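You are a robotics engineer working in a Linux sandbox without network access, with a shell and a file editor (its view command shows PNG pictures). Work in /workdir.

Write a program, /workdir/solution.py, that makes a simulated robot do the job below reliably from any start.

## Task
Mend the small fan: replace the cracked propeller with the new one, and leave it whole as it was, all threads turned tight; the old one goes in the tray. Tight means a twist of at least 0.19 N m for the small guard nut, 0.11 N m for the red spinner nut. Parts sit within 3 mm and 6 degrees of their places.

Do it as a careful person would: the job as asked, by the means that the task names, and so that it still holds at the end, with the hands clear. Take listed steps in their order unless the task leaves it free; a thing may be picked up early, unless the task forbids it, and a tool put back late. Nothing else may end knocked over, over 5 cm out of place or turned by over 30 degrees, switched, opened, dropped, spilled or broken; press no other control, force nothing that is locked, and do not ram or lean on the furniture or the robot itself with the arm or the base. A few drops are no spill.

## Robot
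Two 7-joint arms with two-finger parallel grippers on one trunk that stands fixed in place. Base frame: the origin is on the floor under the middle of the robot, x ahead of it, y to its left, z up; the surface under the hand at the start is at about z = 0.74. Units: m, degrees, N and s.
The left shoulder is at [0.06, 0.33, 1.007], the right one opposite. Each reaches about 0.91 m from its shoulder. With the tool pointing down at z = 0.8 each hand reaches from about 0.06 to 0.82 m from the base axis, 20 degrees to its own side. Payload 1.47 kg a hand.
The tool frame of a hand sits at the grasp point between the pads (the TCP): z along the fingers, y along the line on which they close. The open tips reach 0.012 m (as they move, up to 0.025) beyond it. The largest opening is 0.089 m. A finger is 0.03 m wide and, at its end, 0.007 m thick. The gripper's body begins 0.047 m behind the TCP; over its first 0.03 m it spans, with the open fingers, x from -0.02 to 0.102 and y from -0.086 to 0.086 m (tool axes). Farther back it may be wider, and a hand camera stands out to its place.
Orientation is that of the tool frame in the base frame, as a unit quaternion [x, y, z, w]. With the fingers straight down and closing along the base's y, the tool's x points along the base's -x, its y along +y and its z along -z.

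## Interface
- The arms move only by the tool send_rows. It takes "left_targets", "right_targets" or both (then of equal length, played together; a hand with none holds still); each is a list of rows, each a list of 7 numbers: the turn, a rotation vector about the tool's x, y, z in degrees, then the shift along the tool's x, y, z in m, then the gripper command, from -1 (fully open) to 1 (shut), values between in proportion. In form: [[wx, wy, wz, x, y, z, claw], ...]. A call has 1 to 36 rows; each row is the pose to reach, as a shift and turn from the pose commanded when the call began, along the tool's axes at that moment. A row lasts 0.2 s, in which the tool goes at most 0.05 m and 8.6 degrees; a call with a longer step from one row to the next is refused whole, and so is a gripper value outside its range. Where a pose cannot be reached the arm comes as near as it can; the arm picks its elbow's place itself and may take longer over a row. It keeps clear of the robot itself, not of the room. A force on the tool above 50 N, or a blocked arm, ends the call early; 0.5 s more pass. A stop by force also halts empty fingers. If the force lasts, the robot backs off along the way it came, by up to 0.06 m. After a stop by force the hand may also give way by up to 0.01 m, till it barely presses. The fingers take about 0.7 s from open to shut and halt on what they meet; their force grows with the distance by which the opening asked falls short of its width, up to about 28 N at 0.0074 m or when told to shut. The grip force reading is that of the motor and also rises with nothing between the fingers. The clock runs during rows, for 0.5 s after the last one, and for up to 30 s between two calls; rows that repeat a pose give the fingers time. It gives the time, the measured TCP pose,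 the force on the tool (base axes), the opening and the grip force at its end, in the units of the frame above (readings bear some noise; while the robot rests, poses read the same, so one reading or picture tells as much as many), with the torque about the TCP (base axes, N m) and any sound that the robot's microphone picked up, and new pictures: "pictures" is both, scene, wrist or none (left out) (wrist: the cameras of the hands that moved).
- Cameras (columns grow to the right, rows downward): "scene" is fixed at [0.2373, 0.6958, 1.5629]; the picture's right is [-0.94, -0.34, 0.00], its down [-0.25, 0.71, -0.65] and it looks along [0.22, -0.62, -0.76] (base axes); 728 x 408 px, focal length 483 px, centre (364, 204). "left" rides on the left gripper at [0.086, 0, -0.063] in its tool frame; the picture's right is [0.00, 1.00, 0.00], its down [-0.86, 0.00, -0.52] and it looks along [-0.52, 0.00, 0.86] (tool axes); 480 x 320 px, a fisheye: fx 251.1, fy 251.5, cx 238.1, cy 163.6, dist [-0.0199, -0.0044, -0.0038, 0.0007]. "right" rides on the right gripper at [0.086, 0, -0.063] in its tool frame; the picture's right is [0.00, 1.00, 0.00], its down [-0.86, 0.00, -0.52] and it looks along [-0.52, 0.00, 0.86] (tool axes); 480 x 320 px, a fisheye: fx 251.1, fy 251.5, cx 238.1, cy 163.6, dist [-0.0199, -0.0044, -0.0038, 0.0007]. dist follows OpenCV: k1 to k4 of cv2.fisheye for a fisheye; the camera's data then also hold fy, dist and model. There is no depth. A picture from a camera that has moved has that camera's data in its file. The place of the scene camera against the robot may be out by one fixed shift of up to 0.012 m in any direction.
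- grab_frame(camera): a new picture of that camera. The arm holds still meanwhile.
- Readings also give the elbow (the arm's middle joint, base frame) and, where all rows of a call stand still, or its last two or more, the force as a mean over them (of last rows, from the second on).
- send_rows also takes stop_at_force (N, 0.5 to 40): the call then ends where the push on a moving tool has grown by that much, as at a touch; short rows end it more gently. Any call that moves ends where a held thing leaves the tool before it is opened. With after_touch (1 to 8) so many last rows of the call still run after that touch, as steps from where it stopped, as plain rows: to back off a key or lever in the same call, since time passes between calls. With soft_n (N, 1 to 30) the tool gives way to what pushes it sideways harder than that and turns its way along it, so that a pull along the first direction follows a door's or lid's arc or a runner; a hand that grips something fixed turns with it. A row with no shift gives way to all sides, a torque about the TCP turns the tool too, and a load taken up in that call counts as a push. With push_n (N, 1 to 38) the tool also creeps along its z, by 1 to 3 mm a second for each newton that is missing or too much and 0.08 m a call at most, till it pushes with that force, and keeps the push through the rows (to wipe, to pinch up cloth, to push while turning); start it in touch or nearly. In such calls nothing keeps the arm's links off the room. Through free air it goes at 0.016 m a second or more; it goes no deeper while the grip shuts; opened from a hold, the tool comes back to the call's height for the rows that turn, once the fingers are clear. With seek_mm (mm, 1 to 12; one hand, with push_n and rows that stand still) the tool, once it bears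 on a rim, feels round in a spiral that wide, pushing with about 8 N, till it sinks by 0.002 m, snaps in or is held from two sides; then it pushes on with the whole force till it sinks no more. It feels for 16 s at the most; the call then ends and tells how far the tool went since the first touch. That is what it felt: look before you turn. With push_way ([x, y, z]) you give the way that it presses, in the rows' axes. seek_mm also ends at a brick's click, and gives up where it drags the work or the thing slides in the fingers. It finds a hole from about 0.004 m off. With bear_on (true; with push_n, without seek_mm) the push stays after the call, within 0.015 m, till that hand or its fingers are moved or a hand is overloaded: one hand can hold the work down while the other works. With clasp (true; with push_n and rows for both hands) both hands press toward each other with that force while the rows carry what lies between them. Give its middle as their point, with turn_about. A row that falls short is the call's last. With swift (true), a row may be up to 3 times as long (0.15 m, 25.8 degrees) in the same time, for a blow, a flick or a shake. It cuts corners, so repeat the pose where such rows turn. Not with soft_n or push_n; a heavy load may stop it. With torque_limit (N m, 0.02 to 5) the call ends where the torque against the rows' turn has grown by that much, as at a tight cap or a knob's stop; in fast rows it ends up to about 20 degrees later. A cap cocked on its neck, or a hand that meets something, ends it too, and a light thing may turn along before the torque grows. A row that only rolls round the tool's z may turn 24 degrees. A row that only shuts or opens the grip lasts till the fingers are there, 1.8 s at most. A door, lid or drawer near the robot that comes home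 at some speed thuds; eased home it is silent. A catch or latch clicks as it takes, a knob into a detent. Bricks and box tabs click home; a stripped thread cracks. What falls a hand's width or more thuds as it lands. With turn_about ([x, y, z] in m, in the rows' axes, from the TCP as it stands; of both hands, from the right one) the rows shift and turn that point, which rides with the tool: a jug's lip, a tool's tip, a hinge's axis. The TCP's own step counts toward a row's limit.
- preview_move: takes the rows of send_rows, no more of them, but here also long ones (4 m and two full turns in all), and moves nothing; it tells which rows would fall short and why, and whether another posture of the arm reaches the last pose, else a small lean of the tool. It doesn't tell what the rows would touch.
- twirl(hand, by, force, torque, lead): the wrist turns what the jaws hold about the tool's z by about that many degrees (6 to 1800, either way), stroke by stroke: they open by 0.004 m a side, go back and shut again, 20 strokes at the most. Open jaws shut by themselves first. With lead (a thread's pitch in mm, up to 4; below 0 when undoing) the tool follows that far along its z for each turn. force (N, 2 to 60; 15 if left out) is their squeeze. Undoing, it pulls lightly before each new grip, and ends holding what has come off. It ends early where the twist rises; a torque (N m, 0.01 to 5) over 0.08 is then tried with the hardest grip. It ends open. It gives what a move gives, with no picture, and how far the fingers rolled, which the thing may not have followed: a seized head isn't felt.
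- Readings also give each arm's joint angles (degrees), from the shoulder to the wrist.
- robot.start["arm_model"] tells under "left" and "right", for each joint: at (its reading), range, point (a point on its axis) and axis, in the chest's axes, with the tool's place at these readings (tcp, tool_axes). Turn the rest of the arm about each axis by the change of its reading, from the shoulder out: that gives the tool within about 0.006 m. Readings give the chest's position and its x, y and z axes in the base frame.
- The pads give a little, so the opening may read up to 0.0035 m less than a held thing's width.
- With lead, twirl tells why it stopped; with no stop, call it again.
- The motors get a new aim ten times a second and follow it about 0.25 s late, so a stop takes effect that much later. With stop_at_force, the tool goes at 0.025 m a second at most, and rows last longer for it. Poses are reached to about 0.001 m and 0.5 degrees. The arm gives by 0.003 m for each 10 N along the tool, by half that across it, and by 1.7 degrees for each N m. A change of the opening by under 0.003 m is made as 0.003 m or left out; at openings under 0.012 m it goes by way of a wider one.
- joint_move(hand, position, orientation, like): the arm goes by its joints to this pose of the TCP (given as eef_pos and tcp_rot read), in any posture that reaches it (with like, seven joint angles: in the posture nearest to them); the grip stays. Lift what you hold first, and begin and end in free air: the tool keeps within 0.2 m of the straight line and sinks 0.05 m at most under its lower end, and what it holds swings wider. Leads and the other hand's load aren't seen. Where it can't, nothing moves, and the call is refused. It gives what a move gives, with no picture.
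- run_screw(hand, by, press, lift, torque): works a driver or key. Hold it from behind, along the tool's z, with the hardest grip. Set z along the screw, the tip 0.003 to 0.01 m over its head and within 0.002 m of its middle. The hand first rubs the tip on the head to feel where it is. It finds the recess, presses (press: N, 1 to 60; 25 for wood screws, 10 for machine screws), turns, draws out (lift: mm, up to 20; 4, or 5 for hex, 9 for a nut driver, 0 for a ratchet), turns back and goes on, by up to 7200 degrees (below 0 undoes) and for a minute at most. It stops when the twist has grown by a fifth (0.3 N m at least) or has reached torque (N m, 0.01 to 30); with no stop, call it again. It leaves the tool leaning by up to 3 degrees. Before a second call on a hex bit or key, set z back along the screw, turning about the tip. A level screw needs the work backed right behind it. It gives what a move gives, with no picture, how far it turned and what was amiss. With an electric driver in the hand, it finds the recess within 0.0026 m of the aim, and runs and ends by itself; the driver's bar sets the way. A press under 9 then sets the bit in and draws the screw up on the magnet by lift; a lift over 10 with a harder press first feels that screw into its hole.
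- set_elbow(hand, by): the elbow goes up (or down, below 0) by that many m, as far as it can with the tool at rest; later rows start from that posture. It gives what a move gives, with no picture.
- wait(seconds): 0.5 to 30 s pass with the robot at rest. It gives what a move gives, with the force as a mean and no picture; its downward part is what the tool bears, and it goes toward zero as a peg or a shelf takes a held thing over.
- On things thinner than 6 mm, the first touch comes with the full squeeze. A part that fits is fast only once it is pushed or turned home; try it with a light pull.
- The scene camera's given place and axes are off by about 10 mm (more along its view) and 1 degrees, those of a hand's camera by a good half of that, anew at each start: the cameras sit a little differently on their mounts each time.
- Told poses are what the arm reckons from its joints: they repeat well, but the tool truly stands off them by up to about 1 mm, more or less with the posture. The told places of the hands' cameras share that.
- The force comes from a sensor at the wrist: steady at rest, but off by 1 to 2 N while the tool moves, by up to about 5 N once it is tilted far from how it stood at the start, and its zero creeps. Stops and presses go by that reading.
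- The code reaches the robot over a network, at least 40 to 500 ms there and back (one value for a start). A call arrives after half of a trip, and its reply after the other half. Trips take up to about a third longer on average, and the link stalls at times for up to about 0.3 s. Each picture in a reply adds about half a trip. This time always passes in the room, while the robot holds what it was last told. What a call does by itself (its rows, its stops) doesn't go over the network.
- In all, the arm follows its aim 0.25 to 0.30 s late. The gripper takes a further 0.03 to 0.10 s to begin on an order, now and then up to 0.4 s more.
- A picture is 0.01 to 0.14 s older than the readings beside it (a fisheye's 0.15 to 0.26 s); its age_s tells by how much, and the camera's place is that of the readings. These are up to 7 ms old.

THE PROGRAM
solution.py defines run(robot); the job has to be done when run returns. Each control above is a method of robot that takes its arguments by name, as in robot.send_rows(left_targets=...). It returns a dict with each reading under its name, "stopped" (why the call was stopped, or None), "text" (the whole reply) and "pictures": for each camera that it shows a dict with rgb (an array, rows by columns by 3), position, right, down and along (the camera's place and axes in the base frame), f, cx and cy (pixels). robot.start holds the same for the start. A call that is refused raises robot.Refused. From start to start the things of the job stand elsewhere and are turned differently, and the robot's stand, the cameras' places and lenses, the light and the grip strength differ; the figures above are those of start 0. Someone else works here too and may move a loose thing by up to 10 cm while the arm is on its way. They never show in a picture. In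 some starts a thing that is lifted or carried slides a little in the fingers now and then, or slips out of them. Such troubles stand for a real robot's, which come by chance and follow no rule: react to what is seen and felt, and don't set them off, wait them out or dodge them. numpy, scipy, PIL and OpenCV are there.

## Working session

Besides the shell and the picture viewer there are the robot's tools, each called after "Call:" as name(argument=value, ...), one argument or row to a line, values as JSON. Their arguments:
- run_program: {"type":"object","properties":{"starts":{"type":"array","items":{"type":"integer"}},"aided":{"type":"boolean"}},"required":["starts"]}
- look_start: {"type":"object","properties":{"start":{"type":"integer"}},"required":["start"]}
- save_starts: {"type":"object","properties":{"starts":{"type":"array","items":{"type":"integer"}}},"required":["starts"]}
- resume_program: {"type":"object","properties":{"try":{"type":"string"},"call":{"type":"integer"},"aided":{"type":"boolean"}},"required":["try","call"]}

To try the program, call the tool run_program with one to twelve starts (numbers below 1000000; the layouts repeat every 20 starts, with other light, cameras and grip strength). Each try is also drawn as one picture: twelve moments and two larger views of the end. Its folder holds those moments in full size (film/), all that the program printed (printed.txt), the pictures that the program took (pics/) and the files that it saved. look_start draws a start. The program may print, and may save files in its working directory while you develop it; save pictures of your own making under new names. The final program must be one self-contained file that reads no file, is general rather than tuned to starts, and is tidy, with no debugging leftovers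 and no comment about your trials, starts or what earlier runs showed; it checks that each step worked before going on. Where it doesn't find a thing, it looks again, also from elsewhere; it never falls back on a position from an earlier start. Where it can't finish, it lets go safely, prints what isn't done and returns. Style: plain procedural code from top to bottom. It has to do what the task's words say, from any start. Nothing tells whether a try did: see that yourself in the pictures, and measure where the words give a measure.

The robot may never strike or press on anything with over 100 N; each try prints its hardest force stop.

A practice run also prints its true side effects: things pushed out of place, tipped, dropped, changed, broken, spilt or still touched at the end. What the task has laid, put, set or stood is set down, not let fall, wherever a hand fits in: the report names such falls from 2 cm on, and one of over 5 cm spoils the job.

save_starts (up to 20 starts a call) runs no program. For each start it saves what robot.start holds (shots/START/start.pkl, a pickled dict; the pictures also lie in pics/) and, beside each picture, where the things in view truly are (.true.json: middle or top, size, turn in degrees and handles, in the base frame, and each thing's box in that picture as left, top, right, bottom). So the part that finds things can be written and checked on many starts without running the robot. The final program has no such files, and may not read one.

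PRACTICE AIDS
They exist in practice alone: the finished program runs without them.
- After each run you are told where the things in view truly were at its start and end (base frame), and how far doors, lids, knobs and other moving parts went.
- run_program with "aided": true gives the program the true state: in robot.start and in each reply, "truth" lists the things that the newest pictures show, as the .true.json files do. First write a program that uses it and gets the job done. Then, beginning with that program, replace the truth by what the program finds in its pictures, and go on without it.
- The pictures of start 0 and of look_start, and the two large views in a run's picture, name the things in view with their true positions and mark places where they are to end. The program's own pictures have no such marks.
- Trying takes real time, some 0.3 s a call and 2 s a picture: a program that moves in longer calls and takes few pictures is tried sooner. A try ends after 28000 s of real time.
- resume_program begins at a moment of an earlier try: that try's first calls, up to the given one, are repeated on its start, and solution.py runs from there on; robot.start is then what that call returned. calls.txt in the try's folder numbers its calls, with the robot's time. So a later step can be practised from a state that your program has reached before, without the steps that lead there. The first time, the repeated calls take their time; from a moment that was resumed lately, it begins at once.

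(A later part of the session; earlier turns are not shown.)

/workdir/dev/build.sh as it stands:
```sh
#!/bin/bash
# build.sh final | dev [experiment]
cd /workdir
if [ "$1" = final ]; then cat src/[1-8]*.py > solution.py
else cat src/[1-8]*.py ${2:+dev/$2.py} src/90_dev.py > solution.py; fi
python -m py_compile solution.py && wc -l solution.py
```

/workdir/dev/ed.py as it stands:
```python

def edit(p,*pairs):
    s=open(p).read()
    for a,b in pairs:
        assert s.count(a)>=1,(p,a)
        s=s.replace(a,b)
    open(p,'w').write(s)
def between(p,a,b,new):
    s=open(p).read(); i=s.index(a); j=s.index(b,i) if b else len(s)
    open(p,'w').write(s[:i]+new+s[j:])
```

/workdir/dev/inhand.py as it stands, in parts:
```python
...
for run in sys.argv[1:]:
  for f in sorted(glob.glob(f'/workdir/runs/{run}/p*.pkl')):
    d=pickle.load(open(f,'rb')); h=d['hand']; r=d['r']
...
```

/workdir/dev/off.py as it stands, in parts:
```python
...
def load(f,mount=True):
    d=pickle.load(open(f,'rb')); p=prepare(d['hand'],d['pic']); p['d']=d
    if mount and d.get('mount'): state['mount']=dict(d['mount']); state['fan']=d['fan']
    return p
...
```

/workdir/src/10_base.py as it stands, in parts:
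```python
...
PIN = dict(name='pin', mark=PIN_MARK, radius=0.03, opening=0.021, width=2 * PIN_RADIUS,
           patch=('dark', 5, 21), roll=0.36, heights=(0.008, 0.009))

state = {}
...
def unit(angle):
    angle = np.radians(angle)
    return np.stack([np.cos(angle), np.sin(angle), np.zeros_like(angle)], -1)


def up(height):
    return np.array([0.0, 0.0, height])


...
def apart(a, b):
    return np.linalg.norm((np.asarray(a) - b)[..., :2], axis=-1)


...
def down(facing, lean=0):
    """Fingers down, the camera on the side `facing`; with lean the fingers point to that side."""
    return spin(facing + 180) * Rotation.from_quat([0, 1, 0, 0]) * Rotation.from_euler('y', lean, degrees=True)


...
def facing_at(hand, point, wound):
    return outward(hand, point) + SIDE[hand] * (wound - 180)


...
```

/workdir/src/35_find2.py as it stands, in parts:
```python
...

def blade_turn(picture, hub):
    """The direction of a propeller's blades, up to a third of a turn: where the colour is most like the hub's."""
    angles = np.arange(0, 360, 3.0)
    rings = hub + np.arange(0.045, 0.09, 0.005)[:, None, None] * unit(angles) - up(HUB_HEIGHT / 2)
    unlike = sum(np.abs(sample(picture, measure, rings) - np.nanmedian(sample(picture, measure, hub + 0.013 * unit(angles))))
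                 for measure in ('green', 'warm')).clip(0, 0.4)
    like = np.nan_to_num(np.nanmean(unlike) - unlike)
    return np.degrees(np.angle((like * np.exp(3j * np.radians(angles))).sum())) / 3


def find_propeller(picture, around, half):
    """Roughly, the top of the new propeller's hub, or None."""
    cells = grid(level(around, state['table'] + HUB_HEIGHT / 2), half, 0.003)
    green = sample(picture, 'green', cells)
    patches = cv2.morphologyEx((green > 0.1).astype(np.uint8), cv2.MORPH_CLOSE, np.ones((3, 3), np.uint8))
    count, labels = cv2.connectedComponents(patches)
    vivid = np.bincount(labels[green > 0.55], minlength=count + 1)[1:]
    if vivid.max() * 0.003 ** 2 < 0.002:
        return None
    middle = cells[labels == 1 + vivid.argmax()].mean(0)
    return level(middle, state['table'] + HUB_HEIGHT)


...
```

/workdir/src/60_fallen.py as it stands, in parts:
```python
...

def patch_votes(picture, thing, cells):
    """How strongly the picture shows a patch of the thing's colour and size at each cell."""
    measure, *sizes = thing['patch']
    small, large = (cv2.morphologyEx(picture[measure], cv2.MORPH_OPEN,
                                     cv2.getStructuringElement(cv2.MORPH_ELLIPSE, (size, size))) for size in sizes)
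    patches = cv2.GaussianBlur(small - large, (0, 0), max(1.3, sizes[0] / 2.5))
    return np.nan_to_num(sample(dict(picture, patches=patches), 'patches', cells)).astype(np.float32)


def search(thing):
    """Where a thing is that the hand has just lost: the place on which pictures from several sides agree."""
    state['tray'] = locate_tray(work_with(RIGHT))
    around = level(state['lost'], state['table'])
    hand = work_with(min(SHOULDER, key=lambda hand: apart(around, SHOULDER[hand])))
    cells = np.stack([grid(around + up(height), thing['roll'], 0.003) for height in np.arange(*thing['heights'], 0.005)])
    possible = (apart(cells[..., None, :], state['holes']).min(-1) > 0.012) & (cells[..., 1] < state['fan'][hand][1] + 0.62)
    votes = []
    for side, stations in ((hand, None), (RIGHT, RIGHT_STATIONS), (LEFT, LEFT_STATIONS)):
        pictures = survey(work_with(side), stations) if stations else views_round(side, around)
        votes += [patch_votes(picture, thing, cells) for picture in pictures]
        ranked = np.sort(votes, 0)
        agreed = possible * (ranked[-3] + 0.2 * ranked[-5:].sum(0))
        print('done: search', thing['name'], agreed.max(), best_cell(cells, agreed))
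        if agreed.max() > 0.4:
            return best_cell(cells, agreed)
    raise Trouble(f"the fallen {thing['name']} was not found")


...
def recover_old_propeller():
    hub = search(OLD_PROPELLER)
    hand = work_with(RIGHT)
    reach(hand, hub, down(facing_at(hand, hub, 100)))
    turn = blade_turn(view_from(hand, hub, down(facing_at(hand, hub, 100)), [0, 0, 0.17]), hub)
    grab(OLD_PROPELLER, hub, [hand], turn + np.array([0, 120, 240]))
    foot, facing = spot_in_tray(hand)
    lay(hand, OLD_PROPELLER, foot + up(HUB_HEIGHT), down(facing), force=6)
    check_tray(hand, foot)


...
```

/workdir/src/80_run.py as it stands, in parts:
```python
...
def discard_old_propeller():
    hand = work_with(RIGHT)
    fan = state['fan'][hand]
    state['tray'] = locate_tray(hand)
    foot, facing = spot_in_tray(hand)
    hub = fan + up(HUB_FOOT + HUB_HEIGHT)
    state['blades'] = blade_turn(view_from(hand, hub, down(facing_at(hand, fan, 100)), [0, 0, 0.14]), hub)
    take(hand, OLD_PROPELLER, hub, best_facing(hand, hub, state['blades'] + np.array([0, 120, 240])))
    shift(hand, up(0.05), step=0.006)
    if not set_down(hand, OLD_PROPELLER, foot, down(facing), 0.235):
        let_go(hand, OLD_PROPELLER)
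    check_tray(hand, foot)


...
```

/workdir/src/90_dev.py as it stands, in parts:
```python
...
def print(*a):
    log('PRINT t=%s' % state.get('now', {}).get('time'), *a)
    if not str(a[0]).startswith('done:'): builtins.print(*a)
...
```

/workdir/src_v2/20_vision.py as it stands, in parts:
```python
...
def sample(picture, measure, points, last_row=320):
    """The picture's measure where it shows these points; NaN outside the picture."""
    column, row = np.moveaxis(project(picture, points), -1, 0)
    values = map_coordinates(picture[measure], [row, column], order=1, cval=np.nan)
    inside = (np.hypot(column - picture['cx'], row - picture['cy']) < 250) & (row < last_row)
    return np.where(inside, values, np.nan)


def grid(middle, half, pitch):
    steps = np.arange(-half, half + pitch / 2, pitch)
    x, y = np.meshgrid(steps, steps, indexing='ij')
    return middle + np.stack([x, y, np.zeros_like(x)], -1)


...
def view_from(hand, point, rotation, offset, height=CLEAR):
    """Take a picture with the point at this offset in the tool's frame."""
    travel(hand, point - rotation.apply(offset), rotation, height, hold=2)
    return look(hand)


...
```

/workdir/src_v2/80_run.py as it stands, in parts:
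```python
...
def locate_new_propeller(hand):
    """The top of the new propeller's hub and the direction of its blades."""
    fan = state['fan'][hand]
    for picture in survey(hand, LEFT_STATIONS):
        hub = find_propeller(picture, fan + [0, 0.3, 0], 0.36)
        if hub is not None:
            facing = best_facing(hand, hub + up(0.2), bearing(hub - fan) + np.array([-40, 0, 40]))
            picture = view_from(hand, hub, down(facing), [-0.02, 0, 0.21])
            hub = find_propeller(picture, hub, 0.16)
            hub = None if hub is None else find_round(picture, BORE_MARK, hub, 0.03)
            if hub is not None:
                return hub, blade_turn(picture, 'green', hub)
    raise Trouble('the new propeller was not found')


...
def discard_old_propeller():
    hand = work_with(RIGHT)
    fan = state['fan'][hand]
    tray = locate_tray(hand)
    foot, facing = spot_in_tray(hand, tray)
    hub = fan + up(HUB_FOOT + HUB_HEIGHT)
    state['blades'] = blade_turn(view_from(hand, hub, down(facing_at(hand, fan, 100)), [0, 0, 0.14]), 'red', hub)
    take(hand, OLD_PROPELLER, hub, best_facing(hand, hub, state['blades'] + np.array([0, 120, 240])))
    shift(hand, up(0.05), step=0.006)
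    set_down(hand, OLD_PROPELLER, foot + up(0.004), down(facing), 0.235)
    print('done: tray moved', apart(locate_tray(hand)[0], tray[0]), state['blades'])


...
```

```bash
cd /workdir && cat > /tmp/e.py <<'E'
import sys; sys.path.insert(0,'dev')
from ed import *
s=open('src_v2/35_find2.py').read()
between('src/35_find2.py','def blade_turn','def find_propeller',s[s.index('def blade_turn'):s.index('def find_propeller')])
edit('src/50_locate.py',("blade_turn(picture, hub)","blade_turn(picture, 'green', hub)"))
edit('src/80_run.py',("[0, 0, 0.14]), hub)","[0, 0, 0.14]), 'red', hub)"))
edit('src/60_fallen.py',("""    turn = blade_turn(view_from(hand, hub, down(facing_at(hand, hub, 100)), [0, 0, 0.17]), hub)
""","""    picture = view_from(hand, hub, down(facing_at(hand, hub, 100)), [0, 0, 0.17])
    ring = hub + 0.013 * unit(np.arange(0, 360, 10))
    unlike = sum(np.abs(picture[measure] - np.nanmedian(sample(picture, measure, ring))) for measure in ('green', 'warm'))
    turn = blade_turn(dict(picture, like=-unlike.clip(0.1, 0.4)), 'like', hub)
"""))
E
python /tmp/e.py; dev/build.sh dev x6; cat > /tmp/a.py <<'E'
import sys; sys.path.insert(0,'dev')
from off import *
import time
for run in ('022_start21','022_start23','022_start26'):
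    fs=[f for f in sorted(glob.glob(f'runs/{run}/p*.pkl'))]
    ps=[load(f) for f in fs]
    sv=[p for p in ps if 'survey' in p['d']['where']][-7:]
    C=state['fan']['right']; cells=grid(C+up(.008),.45,.003)
    V=np.sort([patch_votes(p,PIN,cells) for p in sv],0)
    T={tuple(t['centre']) for p in sv for t in p['d']['truth'] if 'pin' in t['name'].split()}
    for A in (V[-3]+.2*V[-5:].sum(0),):
        pk=(A==cv2.dilate(A,np.ones((9,9))))&(A>.15)
        o=np.argsort(-A[pk])[:8]
        print(run,[(round(float(a),2),(c-C)[:2].round(2).tolist(),int(1000*min(apart(c,np.array(t)) for t in T))) for a,c in zip(A[pk][o],cells[pk][o])])
E
python /tmp/a.py
```

```text
1555 solution.py
022_start21 [(1.55, [-0.31, -0.33], 377), (1.55, [-0.32, -0.39], 419), (1.52, [-0.32, 0.35], 340), (1.52, [0.12, -0.15], 26), (1.5, [0.1, -0.15], 47), (1.48, [0.17, -0.16], 30), (1.28, [-0.31, 0.21], 215), (1.21, [-0.32, -0.1], 217)]
022_start23 [(2.41, [-0.27, 0.38], 289), (2.09, [-0.27, -0.1], 275), (1.84, [-0.27, 0.22], 219), (1.73, [-0.27, 0.14], 225), (1.72, [-0.27, -0.29], 287), (1.55, [-0.27, -0.4], 348), (1.55, [-0.27, 0.29], 241), (1.48, [-0.27, 0.19], 219)]
022_start26 [(2.35, [-0.31, 0.42], 423), (1.97, [-0.31, -0.26], 284), (1.81, [-0.31, 0.29], 301), (1.71, [-0.31, 0.22], 225), (1.51, [-0.31, -0.06], 114), (1.23, [-0.17, -0.41], 300), (1.16, [-0.31, 0.06], 96), (1.14, [-0.15, -0.38], 263)]
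```

```bash
cd /workdir && cat > /tmp/e.py <<'E'
import sys; sys.path.insert(0,'dev')
from ed import *
between('src/60_fallen.py','def patch_votes','def search','''def patch_votes(picture, thing, cells):
    """How strongly the picture shows, at each cell, a patch of the thing's colour that is short in all directions."""
    measure, least, most = thing['patch']
    image = picture[measure]
    long = []
    for way in unit(np.arange(0, 180, 11.25))[:, :2] * (most // 2):
        line = cv2.line(np.zeros((most, most), np.uint8), np.int32(np.round(most // 2 - way)).tolist(),
                        np.int32(np.round(most // 2 + way)).tolist(), 1)
        long.append(cv2.morphologyEx(image, cv2.MORPH_OPEN, line))
    disc = cv2.getStructuringElement(cv2.MORPH_ELLIPSE, (least, least))
    patches = cv2.morphologyEx(image - np.max(long, 0), cv2.MORPH_OPEN, disc)
    patches = cv2.GaussianBlur(patches, (0, 0), max(1.3, least / 2.5))
    return np.nan_to_num(sample(dict(picture, patches=patches), 'patches', cells)).astype(np.float32)


''')
edit('src/10_base.py',("patch=('dark', 5, 21)","patch=('dark', 5, 27)"))
E
python /tmp/e.py; python /tmp/a.py
```

```text
022_start21 [(1.0, [-0.16, 0.05], 3), (0.65, [0.3, 0.33], 520), (0.59, [-0.01, -0.1], 5), (0.5, [-0.06, -0.17], 81), (0.35, [-0.16, -0.27], 224), (0.32, [0.14, -0.04], 123), (0.28, [0.26, 0.37], 530), (0.26, [0.05, 0.28], 316)]
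022_start23 [(0.99, [0.0, -0.18], 4), (0.54, [0.18, 0.07], 248), (0.45, [0.19, 0.08], 265), (0.37, [0.22, 0.32], 294), (0.33, [0.11, -0.18], 7), (0.27, [-0.01, 0.29], 103), (0.23, [0.24, 0.28], 301), (0.23, [0.02, -0.01], 171)]
022_start26 [(1.03, [0.2, -0.02], 3), (0.7, [-0.22, 0.0], 3), (0.64, [0.3, 0.26], 301), (0.57, [-0.03, -0.14], 1), (0.53, [0.28, 0.21], 247), (0.51, [0.01, 0.34], 406), (0.29, [0.25, 0.33], 355), (0.21, [0.01, 0.29], 363)]
```

```bash
cd /workdir && dev/build.sh dev x6
```

```text
1561 solution.py
```

Call:
run_program(
  starts=[40,42,46,47,50,52],
  aided=true,
)

```text
start 40: the program ran to its end; ended at 713 s after 377 calls; force stops 0; side effects: none; picture: runs/025_start40/film.png
truly, at the start (base frame, m): new propeller middle [0.4, 0.251, 0.757], turned -138.0 degrees; small front guard middle [0.465, -0.07, 0.9], turned -90.0 degrees; small rear guard middle [0.465, -0.07, 0.855], turned -90.0 degrees; small guard nut middle [0.455, -0.07, 0.842], turned -90.0 degrees; red spinner nut middle [0.455, -0.07, 0.9], turned -90.0 degrees; black guard pin middle [0.582, -0.07, 0.876], turned -90.0 degrees; black guard pin middle [0.391, 0.04, 0.876], turned -90.0 degrees; black guard pin middle [0.392, -0.18, 0.876], turned -90.0 degrees; cracked propeller middle [0.455, -0.08, 0.874], turned -90.0 degrees; guard scrap top [0.458, -0.363, 0.744], turned -109.0 degrees
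truly, at the end (base frame, m): new propeller middle [0.4, 0.251, 0.757], turned -138.0 degrees; small front guard middle [0.465, -0.069, 0.9], turned -90.0 degrees; small rear guard middle [0.465, -0.07, 0.855], turned -90.0 degrees; small guard nut middle [0.455, -0.07, 0.842], turned -90.0 degrees; red spinner nut middle [0.455, -0.07, 0.9], turned -90.0 degrees; black guard pin middle [0.467, -0.173, 0.748], turned -150.0 degrees; black guard pin middle [0.391, 0.04, 0.876], turned -90.0 degrees; black guard pin middle [0.392, -0.18, 0.875], turned -90.0 degrees; cracked propeller middle [0.455, -0.08, 0.874], turned -90.0 degrees; guard scrap top [0.458, -0.357, 0.744], turned -110.0 degrees; tray middle [0.458, -0.357, 0.755], turned -110.0 degrees
the held thing slipped out; recovering it
the fingers did not get the fallen pin; trying again
the fingers did not get the fallen pin; trying again
the fingers did not get the fallen pin; trying again
the fingers did not get the fallen pin; trying again
the fingers did not get the fallen pin; trying again
the fingers did not get the fallen pin; trying again
the fingers did not get the fallen pin; trying again
the fingers did not get the fallen pin; trying again
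the fingers did not get the fallen pin; trying again
CRASH Trouble('it failed too often')

start 42: the program ran to its end; ended at 366 s after 212 calls; force stops 0; side effects: guard pin2 on the floor; picture: runs/025_start42/film.png
truly, at the start (base frame, m): new propeller middle [0.535, 0.351, 0.757], turned -134.0 degrees; small front guard middle [0.565, 0.08, 0.9], turned -90.0 degrees; small rear guard middle [0.565, 0.08, 0.855], turned -90.0 degrees; small guard nut middle [0.555, 0.08, 0.842], turned -90.0 degrees; red spinner nut middle [0.555, 0.08, 0.9], turned -90.0 degrees; black guard pin middle [0.682, 0.08, 0.876], turned -90.0 degrees; black guard pin middle [0.491, 0.19, 0.876], turned -90.0 degrees; black guard pin middle [0.491, -0.03, 0.876], turned -90.0 degrees; cracked propeller middle [0.555, 0.07, 0.874], turned -90.0 degrees; guard scrap top [0.639, -0.14, 0.744], turned -97.0 degrees
truly, at the end (base frame, m): new propeller middle [0.535, 0.351, 0.757], turned -134.0 degrees; small front guard middle [0.565, 0.08, 0.9], turned -90.0 degrees; small rear guard middle [0.565, 0.08, 0.855], turned -90.0 degrees; red spinner nut middle [0.555, 0.08, 0.9], turned -90.0 degrees; black guard pin middle [0.394, -0.103, 0.757], turned -99.0 degrees; black guard pin middle [0.491, -0.03, 0.876], turned -90.0 degrees; cracked propeller middle [0.555, 0.07, 0.874], turned -90.0 degrees; guard scrap top [0.639, -0.139, 0.744], turned -97.0 degrees; tray middle [0.639, -0.139, 0.755], turned -97.0 degrees
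the held thing slipped out; recovering it
a pin does not stand in the block; recovering it
the held thing slipped out; recovering it
CRASH Trouble('the fallen pin is out of reach')

start 46: the program ran to its end; ended at 1543 s after 697 calls; force stops 0; side effects: none; picture: runs/025_start46/film.png
truly, at the start (base frame, m): new propeller middle [0.511, 0.295, 0.757], turned -5.0 degrees; small front guard middle [0.515, -0.02, 0.9], turned -90.0 degrees; small rear guard middle [0.515, -0.02, 0.855], turned -90.0 degrees; small guard nut middle [0.505, -0.02, 0.842], turned -90.0 degrees; red spinner nut middle [0.505, -0.02, 0.9], turned -90.0 degrees; black guard pin middle [0.632, -0.02, 0.876], turned -90.0 degrees; black guard pin middle [0.441, 0.09, 0.876], turned -90.0 degrees; black guard pin middle [0.442, -0.13, 0.876], turned -90.0 degrees; cracked propeller middle [0.505, -0.03, 0.874], turned -90.0 degrees; guard scrap top [0.484, -0.395, 0.744], turned -124.0 degrees
truly, at the end (base frame, m): new propeller middle [0.514, -0.015, 0.874], turned 28.0 degrees; small front guard middle [0.515, -0.02, 0.9], turned -90.0 degrees; small rear guard middle [0.515, -0.02, 0.855], turned -90.0 degrees; red spinner nut middle [0.505, -0.02, 0.9], turned -72.0 degrees; black guard pin middle [0.344, -0.203, 0.757], turned 131.0 degrees; black guard pin middle [0.346, -0.234, 0.757], turned -103.0 degrees; black guard pin middle [0.344, -0.256, 0.764], turned -2.0 degrees; cracked propeller middle [0.491, -0.409, 0.761], turned -94.0 degrees; guard scrap top [0.484, -0.395, 0.744], turned -124.0 degrees; tray middle [0.484, -0.395, 0.755], turned -124.0 degrees; yellow cross screwdriver middle [0.569, 0.675, 0.848], turned 83.0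 degrees; grey pivot cap middle [0.435, 0.74, 0.747], turned -90.0 degrees
the held thing slipped out; recovering it
a pin does not stand in the block; recovering it
the held thing slipped out; recovering it
the held thing slipped out; recovering it
the held thing slipped out; recovering it
the held thing slipped out; recovering it
the held thing slipped out; recovering it
the held thing slipped out; recovering it
a pin is not where it should be; trying again
a pin is not where it should be; trying again
a pin is not where it should be; trying again
a pin is not where it should be; trying again
a pin is not where it should be; trying again
a pin is not where it should be; trying again
a pin is not where it should be; trying again
a pin is not where it should be; trying again
a pin is not where it should be; trying again
a pin is not where it should be; trying again
CRASH Trouble('it failed too often')

start 47: the program ran to its end; ended at 1371 s after 606 calls; force stops 0; side effects: none; picture: runs/025_start47/film.png
truly, at the start (base frame, m): new propeller middle [0.532, 0.327, 0.757], turned -2.0 degrees; small front guard middle [0.615, 0.03, 0.9], turned -90.0 degrees; small rear guard middle [0.615, 0.03, 0.855], turned -90.0 degrees; small guard nut middle [0.605, 0.03, 0.842], turned -90.0 degrees; red spinner nut middle [0.605, 0.03, 0.9], turned -90.0 degrees; black guard pin middle [0.732, 0.03, 0.876], turned -90.0 degrees; black guard pin middle [0.541, 0.14, 0.876], turned -90.0 degrees; black guard pin middle [0.542, -0.08, 0.876], turned -90.0 degrees; cracked propeller middle [0.605, 0.02, 0.874], turned -90.0 degrees; guard scrap top [0.666, -0.316, 0.744], turned -116.0 degrees
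truly, at the end (base frame, m): new propeller middle [0.502, 0.323, 0.757], turned -60.0 degrees; small front guard middle [0.656, 0.553, 0.77], turned -90.0 degrees; small rear guard middle [0.615, 0.03, 0.855], turned -90.0 degrees; small guard nut middle [0.605, 0.03, 0.842], turned -89.0 degrees; red spinner nut middle [0.417, -0.083, 0.749], turned 54.0 degrees; black guard pin middle [0.445, -0.153, 0.757], turned -180.0 degrees; black guard pin middle [0.446, -0.185, 0.757], turned -134.0 degrees; black guard pin middle [0.446, -0.212, 0.769], turned -80.0 degrees; cracked propeller middle [0.665, -0.315, 0.761], turned 154.0 degrees; guard scrap top [0.666, -0.316, 0.744], turned -116.0 degrees; rubber cord bush middle [0.535, 0.72, 0.755], turned -90.0 degrees; yellow cross screwdriver middle [0.669, 0.725, 0.848], turned 83.0 degrees
the held thing slipped out; recovering it
the held thing slipped out; recovering it
the new propeller is not down on its seat; recovering it
the new propeller is not down on its seat; recovering it
the new propeller is not down on its seat; recovering it
the new propeller is not down on its seat; recovering it
the new propeller is not down on its seat; recovering it
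CRASH Trouble('it failed too often')

start 50: the program ran to its end; ended at 1702 s after 721 calls; force stops 0; side effects: none; picture: runs/025_start50/film.png
truly, at the start (base frame, m): new propeller middle [0.436, 0.39, 0.757], turned 157.0 degrees; small front guard middle [0.465, 0.03, 0.9], turned -90.0 degrees; small rear guard middle [0.465, 0.03, 0.855], turned -90.0 degrees; small guard nut middle [0.455, 0.03, 0.842], turned -90.0 degrees; red spinner nut middle [0.455, 0.03, 0.9], turned -90.0 degrees; black guard pin middle [0.582, 0.03, 0.876], turned -90.0 degrees; black guard pin middle [0.391, 0.14, 0.876], turned -90.0 degrees; black guard pin middle [0.391, -0.08, 0.876], turned -90.0 degrees; cracked propeller middle [0.455, 0.02, 0.874], turned -90.0 degrees; guard scrap top [0.463, -0.192, 0.744], turned -91.0 degrees; tray middle [0.463, -0.192, 0.755], turned -91.0 degrees
truly, at the end (base frame, m): new propeller middle [0.446, 0.035, 0.874], turned 149.0 degrees; small front guard middle [0.464, 0.03, 0.9], turned -90.0 degrees; small rear guard middle [0.465, 0.03, 0.855], turned -90.0 degrees; small guard nut middle [0.455, 0.03, 0.842], turned -90.0 degrees; red spinner nut middle [0.455, 0.03, 0.9], turned 40.0 degrees; black guard pin middle [0.582, 0.03, 0.876], turned -83.0 degrees; black guard pin middle [0.392, 0.14, 0.875], turned -90.0 degrees; black guard pin middle [0.392, -0.08, 0.875], turned -90.0 degrees; cracked propeller middle [0.459, -0.191, 0.761], turned 174.0 degrees; guard scrap top [0.463, -0.192, 0.744], turned -91.0 degrees; yellow cross screwdriver middle [0.519, 0.725, 0.848], turned 83.0 degrees; rubber cord bush middle [0.385, 0.72, 0.755], turned -90.0 degrees; red fibre washer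 middle [0.31, 0.78, 0.751], turned -90.0 degrees; grey pivot cap middle [0.385, 0.79, 0.747], turned -90.0 degrees
the held thing slipped out; recovering it
the held thing slipped out; recovering it
the held thing slipped out; recovering it
the fingers did not get the spinner nut; trying again
the held thing slipped out; recovering it
the held thing slipped out; recovering it

start 52: the program ran to its end; ended at 1574 s after 712 calls; force stops 0; side effects: none; picture: runs/025_start52/film.png
truly, at the start (base frame, m): new propeller middle [0.543, 0.301, 0.757], turned -147.0 degrees; small front guard middle [0.565, -0.02, 0.9], turned -90.0 degrees; small rear guard middle [0.565, -0.02, 0.855], turned -90.0 degrees; red spinner nut middle [0.555, -0.02, 0.9], turned -90.0 degrees; black guard pin middle [0.682, -0.02, 0.876], turned -90.0 degrees; black guard pin middle [0.491, 0.09, 0.876], turned -90.0 degrees; black guard pin middle [0.492, -0.13, 0.876], turned -90.0 degrees; cracked propeller middle [0.555, -0.03, 0.874], turned -90.0 degrees; guard scrap top [0.601, -0.266, 0.744], turned -62.0 degrees
truly, at the end (base frame, m): new propeller middle [0.546, -0.015, 0.874], turned 152.0 degrees; small front guard middle [0.565, -0.02, 0.9], turned -90.0 degrees; small rear guard middle [0.565, -0.02, 0.855], turned -90.0 degrees; small guard nut middle [0.555, -0.02, 0.842], turned -88.0 degrees; red spinner nut middle [0.555, -0.02, 0.9], turned -29.0 degrees; black guard pin middle [0.395, -0.203, 0.757], turned -180.0 degrees; black guard pin middle [0.392, -0.243, 0.769], turned 16.0 degrees; black guard pin middle [0.492, -0.13, 0.876], turned 73.0 degrees; cracked propeller middle [0.586, -0.266, 0.761], turned 142.0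 degrees; guard scrap top [0.601, -0.266, 0.744], turned -62.0 degrees; rubber cord bush middle [0.485, 0.67, 0.755], turned -90.0 degrees; red fibre washer middle [0.41, 0.73, 0.751], turned -90.0 degrees; tray middle [0.601, -0.266, 0.755], turned -62.0 degrees; yellow cross screwdriver middle [0.619, 0.675, 0.848], turned 83.0 degrees; grey pivot cap middle [0.485, 0.74, 0.747], turned -90.0 degrees
the held thing slipped out; recovering it
the held thing slipped out; recovering it
the held thing slipped out; recovering it
the held thing slipped out; recovering it
the held thing slipped out; recovering it
the held thing slipped out; recovering it
CRASH Trouble('not in view')
```

```bash
cd /workdir && for s in 40 42 46 47 50 52; do echo "== $s"; grep -E "^(LOST|SEARCH)|PRINT" runs/025_start$s/log.txt | grep -v -E "pin stands|pin pressed|trying again|slipped out|done: search" | sed -E 's/PRINT t=[0-9.]* //; s/done: //; s/, / /g; s/0\.([0-9]{3})[0-9]/.\1/g' | cut -c1-130 | head -32; done
```

```text
== 40
LOST pin [-.006 -.179 .090]
SEARCH pin true [.012 -.103 0.008] tilt 90 err [.001 -.004 -.001]
turning spot 0.1 [-0.17 -0.504 0.008] -12.3814
grab -.005 right 90.0 [0.0 .906 -.422]
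LOST pin [-.006 -.179 .090]
SEARCH pin true [.012 -.103 0.008] tilt 90 err [.001 -.001 -.001]
turning spot 0.1 [-0.17 -0.504 0.008] -12.3814
grab -.015 right 75.0 [.234 .875 -.422]
LOST pin [-.006 -.179 .090]
SEARCH pin true [.012 -.103 0.008] tilt 90 err [.001 -.004 -.001]
turning spot 0.1 [-0.17 -0.504 0.008] -12.3814
grab -.018 left 30.0 [.784 .453 -.422]
LOST pin [-.006 -.179 .090]
SEARCH pin true [.012 -.103 0.008] tilt 90 err [.001 -.004 -.001]
turning spot 0.1 [-0.17 -0.504 0.008] -12.3814
grab -.024 right 90.0 [0.0 .906 -.422]
LOST pin [-.006 -.179 .090]
SEARCH pin true [.012 -.103 0.008] tilt 90 err [.001 -.004 -.001]
turning spot 0.1 [-0.17 -0.504 0.008] -12.3814
grab -.025 right -45.0 [-0.332 0.332 -.882]
LOST pin [-.006 -.179 .090]
SEARCH pin true [.012 -.103 0.008] tilt 90 err [.001 -.004 -.001]
turning spot 0.1 [-0.17 -0.504 0.008] -12.3814
grab -.028 left 30.0 [.784 .453 -.422]
LOST pin [-.006 -.179 .090]
SEARCH pin true [.012 -.103 0.008] tilt 90 err [.001 -.001 -.001]
turning spot 0.1 [-0.17 -0.504 0.008] -12.3814
grab -.035 right 90.0 [0.0 .906 -.422]
LOST pin [-.006 -.179 .090]
SEARCH pin true [.012 -.103 0.008] tilt 90 err [.001 -.004 -.001]
turning spot 0.1 [-0.17 -0.504 0.008] -12.3814
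grab -.035 right -45.0 [-0.332 0.332 -.882]
== 42
LOST pin [.053 -.170 .091]
SEARCH pin true [.033 -.150 0.012] tilt 90 err [.260 .274 -.004]
turning spot 0.1 [-0.17 -0.504 0.008] -76.3175
grab .009 right -45.0 [-0.332 0.332 -.882]
lie 1002 1.0195 [.003 .006] [.386 -.435 .747]
lie 1004 1.0723 [.003 .006] [.387 -.428 .747]
a pin does not stand in the block; recovering it
LOST pin [-.159 -.214 .090]
SEARCH pin true [.382 -.307 -0.727] tilt 180 err [-.539 .039 .734]
turning spot 0.1 [-0.17 -0.504 0.008] -76.3175
== 46
LOST pin [.014 -.180 .090]
SEARCH pin true [.059 -.193 0.013] tilt 180 err [.000 -0.002 -.005]
turning spot .086 [-0.17 -0.504 0.008] 54.6836
grab 0.012 right 15.0 [0.0 0.0 -1.0]
lie 772 1.2399 [.003 .004] [.333 -.528 .746]
lie 707 1.1383 [.003 .004] [0.335 -.525 .746]
lie 888 1.1688 [.003 .006] [.334 -.521 .746]
a pin does not stand in the block; recovering it
LOST pin [-.155 -.091 .090]
SEARCH pin true [-.171 -.053 0.008] tilt 90 err [-.001 -.005 -.000]
turning spot .086 [-0.17 -0.504 0.008] 54.6836
grab .010 right 75.0 [.109 .408 -.906]
lie 842 1.185 [.003 .006] [0.332 -.528 .746]
LOST front guard [.082 .344 .268]
SEARCH front guard true [.060 .268 0.041] tilt 6 err [-.008 -.002 .003]
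grab .011 left -15.0 [0.0 0.0 -1.0]
LOST cracked propeller [.000 -.000 .204]
SEARCH cracked propeller true [.000 -.009 0.134] tilt 0 err [.000 0.01 -.001]
grab -.000 right 22.6569 [0.0 0.0 -1.0]
hub proud by .000
LOST spinner nut [-.187 -.110 .066]
SEARCH spinner nut true [-.191 -.114 0.009] tilt 0 err [-.001 .000 .001]
turning spot .086 [-0.17 -0.504 0.008] 54.6836
grab .011 right 75.0 [0.0 0.0 -1.0]
lie 2683 1.1113 [.007 .007] [.334 -.524 .746]
spinner proud by .000
LOST front guard [.081 .345 .268]
SEARCH front guard true [.092 .412 0.03] tilt 0 err [-0.011 -.001 -.000]
grab .011 left -0.0 [0.0 0.0 -1.0]
guard proud by .000
== 47
LOST pin [-.163 -.076 .089]
SEARCH pin true [-.184 -.069 0.013] tilt 180 err [-.000 -.001 -.006]
turning spot 0.1 [-0.17 -0.504 0.008] -55.9875
grab .011 right 75.0 [0.0 0.0 -1.0]
lie 676 .594 [.003 0.004] [.435 -.474 .746]
lie 783 1.2293 [.004 .006] [.435 -.475 .746]
hub proud by .004
the new propeller is not down on its seat; recovering it
LOST new propeller [-0.008 -.012 .210]
SEARCH new propeller true [.000 -.010 0.134] tilt 0 err [-.151 -.196 -.122]
grab -0.0 left -30.0 [0.0 0.0 -1.0]
hub proud by 0.004
the new propeller is not down on its seat; recovering it
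LOST new propeller [.008 -.012 .210]
SEARCH new propeller true [-.000 -.009 0.134] tilt 0 err [-.149 -.163 -.117]
grab -0.0 left -30.0 [0.0 0.0 -1.0]
hub proud by .004
the new propeller is not down on its seat; recovering it
LOST new propeller [.008 -.012 .210]
SEARCH new propeller true [.000 -.010 0.134] tilt 0 err [-.153 -0.163 -.122]
grab -0.0 left -30.0 [0.0 0.0 -1.0]
hub proud by 0.004
the new propeller is not down on its seat; recovering it
LOST new propeller [.007 -.013 .210]
SEARCH new propeller true [.000 -.010 0.134] tilt 0 err [-.150 -0.164 -.117]
grab -0.0 left -30.0 [0.0 0.0 -1.0]
hub proud by 0.004
the new propeller is not down on its seat; recovering it
LOST new propeller [.008 -.012 .209]
SEARCH new propeller true [-.000 -.009 0.134] tilt 0 err [-.152 -.164 -.117]
grab -0.0 left -30.0 [0.0 0.0 -1.0]
== 50
LOST front guard [-.108 .555 .269]
SEARCH front guard true [-.101 .546 0.03] tilt 0 err [-.010 -.000 -.001]
grab 0.012 left 45.0 [0.0 0.0 -1.0]
LOST spinner nut [-.187 -.114 0.215]
SEARCH spinner nut true [-.170 -.131 0.014] tilt 90 err [-0.002 -.001 .000]
turning spot 0.1 [-0.154 -0.504 0.008] -66.0317
grab .011 right 90.0 [0.0 0.0 -1.0]
lie 2067 1.0566 [.005 .008] [.299 -.476 .746]
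lie 1999 1.0821 [.005 .008] [.301 -.475 .746]
LOST spinner nut [-0.154 -0.504 0.008]
SEARCH spinner nut true [-.151 -.506 0.014] tilt 90 err [-.002 -.000 .000]
turning spot 0.1 [-0.074 -0.504 0.008] 1.698
grab 0.012 right -30.0 [0.0 0.0 -1.0]
lie 2122 1.1057 [.005 .008] [.379 -.475 .746]
lie 2032 1.0811 [.005 .008] [.380 -.476 .746]
lie 3044 .958 [.007 0.008] [.386 -.473 .746]
lie 1954 1.0867 [.005 .008] [.382 -.475 .746]
lie 2725 1.0821 [.007 .007] [.386 -.474 .746]
LOST cracked propeller [.009 -.140 .233]
SEARCH cracked propeller true [.001 -.059 0.13] tilt 13 err [.000 .010 -.003]
grab -0.0 right 37.2582 [0.0 0.0 -1.0]
hub proud by -.000
spinner proud by .000
LOST front guard [-.051 .263 .268]
SEARCH front guard true [-.053 .337 0.03] tilt 0 err [-.009 -.002 -.001]
grab .011 left -0.0 [0.0 0.0 -1.0]
guard proud by -.000
all
== 52
LOST pin [-.154 -.091 .089]
SEARCH pin true [-.130 -.156 0.013] tilt 180 err [.000 -.000 -.005]
turning spot 0.1 [-0.17 -0.504 0.008] -90.891
grab .003 right 225.0 [0.0 0.0 -1.0]
lie 730 .762 [.003 .003] [.385 -.523 .746]
lie 863 1.2263 [.003 .006] [.385 -.527 .746]
LOST pin [-.092 -.154 0.178]
SEARCH pin true [-.125 -.206 0.008] tilt 90 err [.000 -0.005 -.000]
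turning spot 0.1 [-0.17 -0.504 0.008] -90.891
grab -.000 right -0.0 [0.0 0.0 -1.0]
lie 832 1.2566 [.003 .006] [.387 -.527 .746]
lie 830 1.2456 [.003 .006] [.385 -.528 .746]
LOST cracked propeller [.034 -0.24 .236]
SEARCH cracked propeller true [.024 -.218 0.021] tilt 0 err [.008 .000 -.003]
grab .011 right 59.5249 [0.0 0.0 -1.0]
hub proud by -.000
LOST spinner nut [-.128 -.078 0.215]
SEARCH spinner nut true [-.175 -.093 0.009] tilt 0 err [-0.001 .000 .001]
turning spot 0.1 [-0.17 -0.504 0.008] -90.891
grab .011 right 75.0 [0.0 0.0 -1.0]
lie 2120 1.0952 [.007 .007] [.384 -.522 .746]
spinner proud by -0.0
guard proud by -0.0
LOST pin [-.093 -.154 .178]
SEARCH pin true [-.123 -.143 0.013] tilt 180 err [.000 -.001 -.005]
turning spot 0.1 [-0.17 -0.504 0.008] -90.891
grab .007 right 225.0 [0.332 0.332 -.882]
lie 729 .762 [.003 .003] [.384 -.527 .746]
lie 651 1.3136 [.002 .006] [.387 -.532 .746]
LOST pin [-.159 -.214 .089]
SEARCH no truth [.389 -.247 .747]
```

```bash
cd /workdir && wc -l src/*.py dev/*.py dev/*.sh && ls runs | tail -30
```

```text
   315 src/10_base.py
   124 src/20_vision.py
    69 src/30_find.py
   106 src/35_find2.py
   288 src/40_handle.py
   121 src/50_locate.py
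   272 src/60_fallen.py
   175 src/80_run.py
    47 src/90_dev.py
    41 dev/cam.py
    27 dev/e1.py
    37 dev/e2.py
    15 dev/e3.py
    26 dev/e4.py
    38 dev/e5.py
    35 dev/e6.py
    35 dev/e7.py
    39 dev/e8.py
    59 dev/e9.py
    10 dev/ed.py
    11 dev/inhand.py
     8 dev/lay.py
    93 dev/lib.py
    22 dev/m1.py
    21 dev/m2.py
    17 dev/off.py
    10 dev/s25.py
    12 dev/sheet.py
    15 dev/x1.py
    15 dev/x2.py
    43 dev/x3.py
    48 dev/x4.py
    27 dev/x5.py
    44 dev/x6.py
     6 dev/build.sh
     3 dev/lg.sh
     2 dev/mk.sh
  2276 total
018_start25
019_start25
020_start25
021_start22
021_start23
021_start29
021_start30
021_start33
021_start47
022_start21
022_start23
022_start25
022_start26
022_start35
022_start47
023_start40
023_start42
023_start44
023_start47
023_start50
023_start54
023_start55
023_start58
024_start47
025_start40
025_start42
025_start46
025_start47
025_start50
025_start52
```

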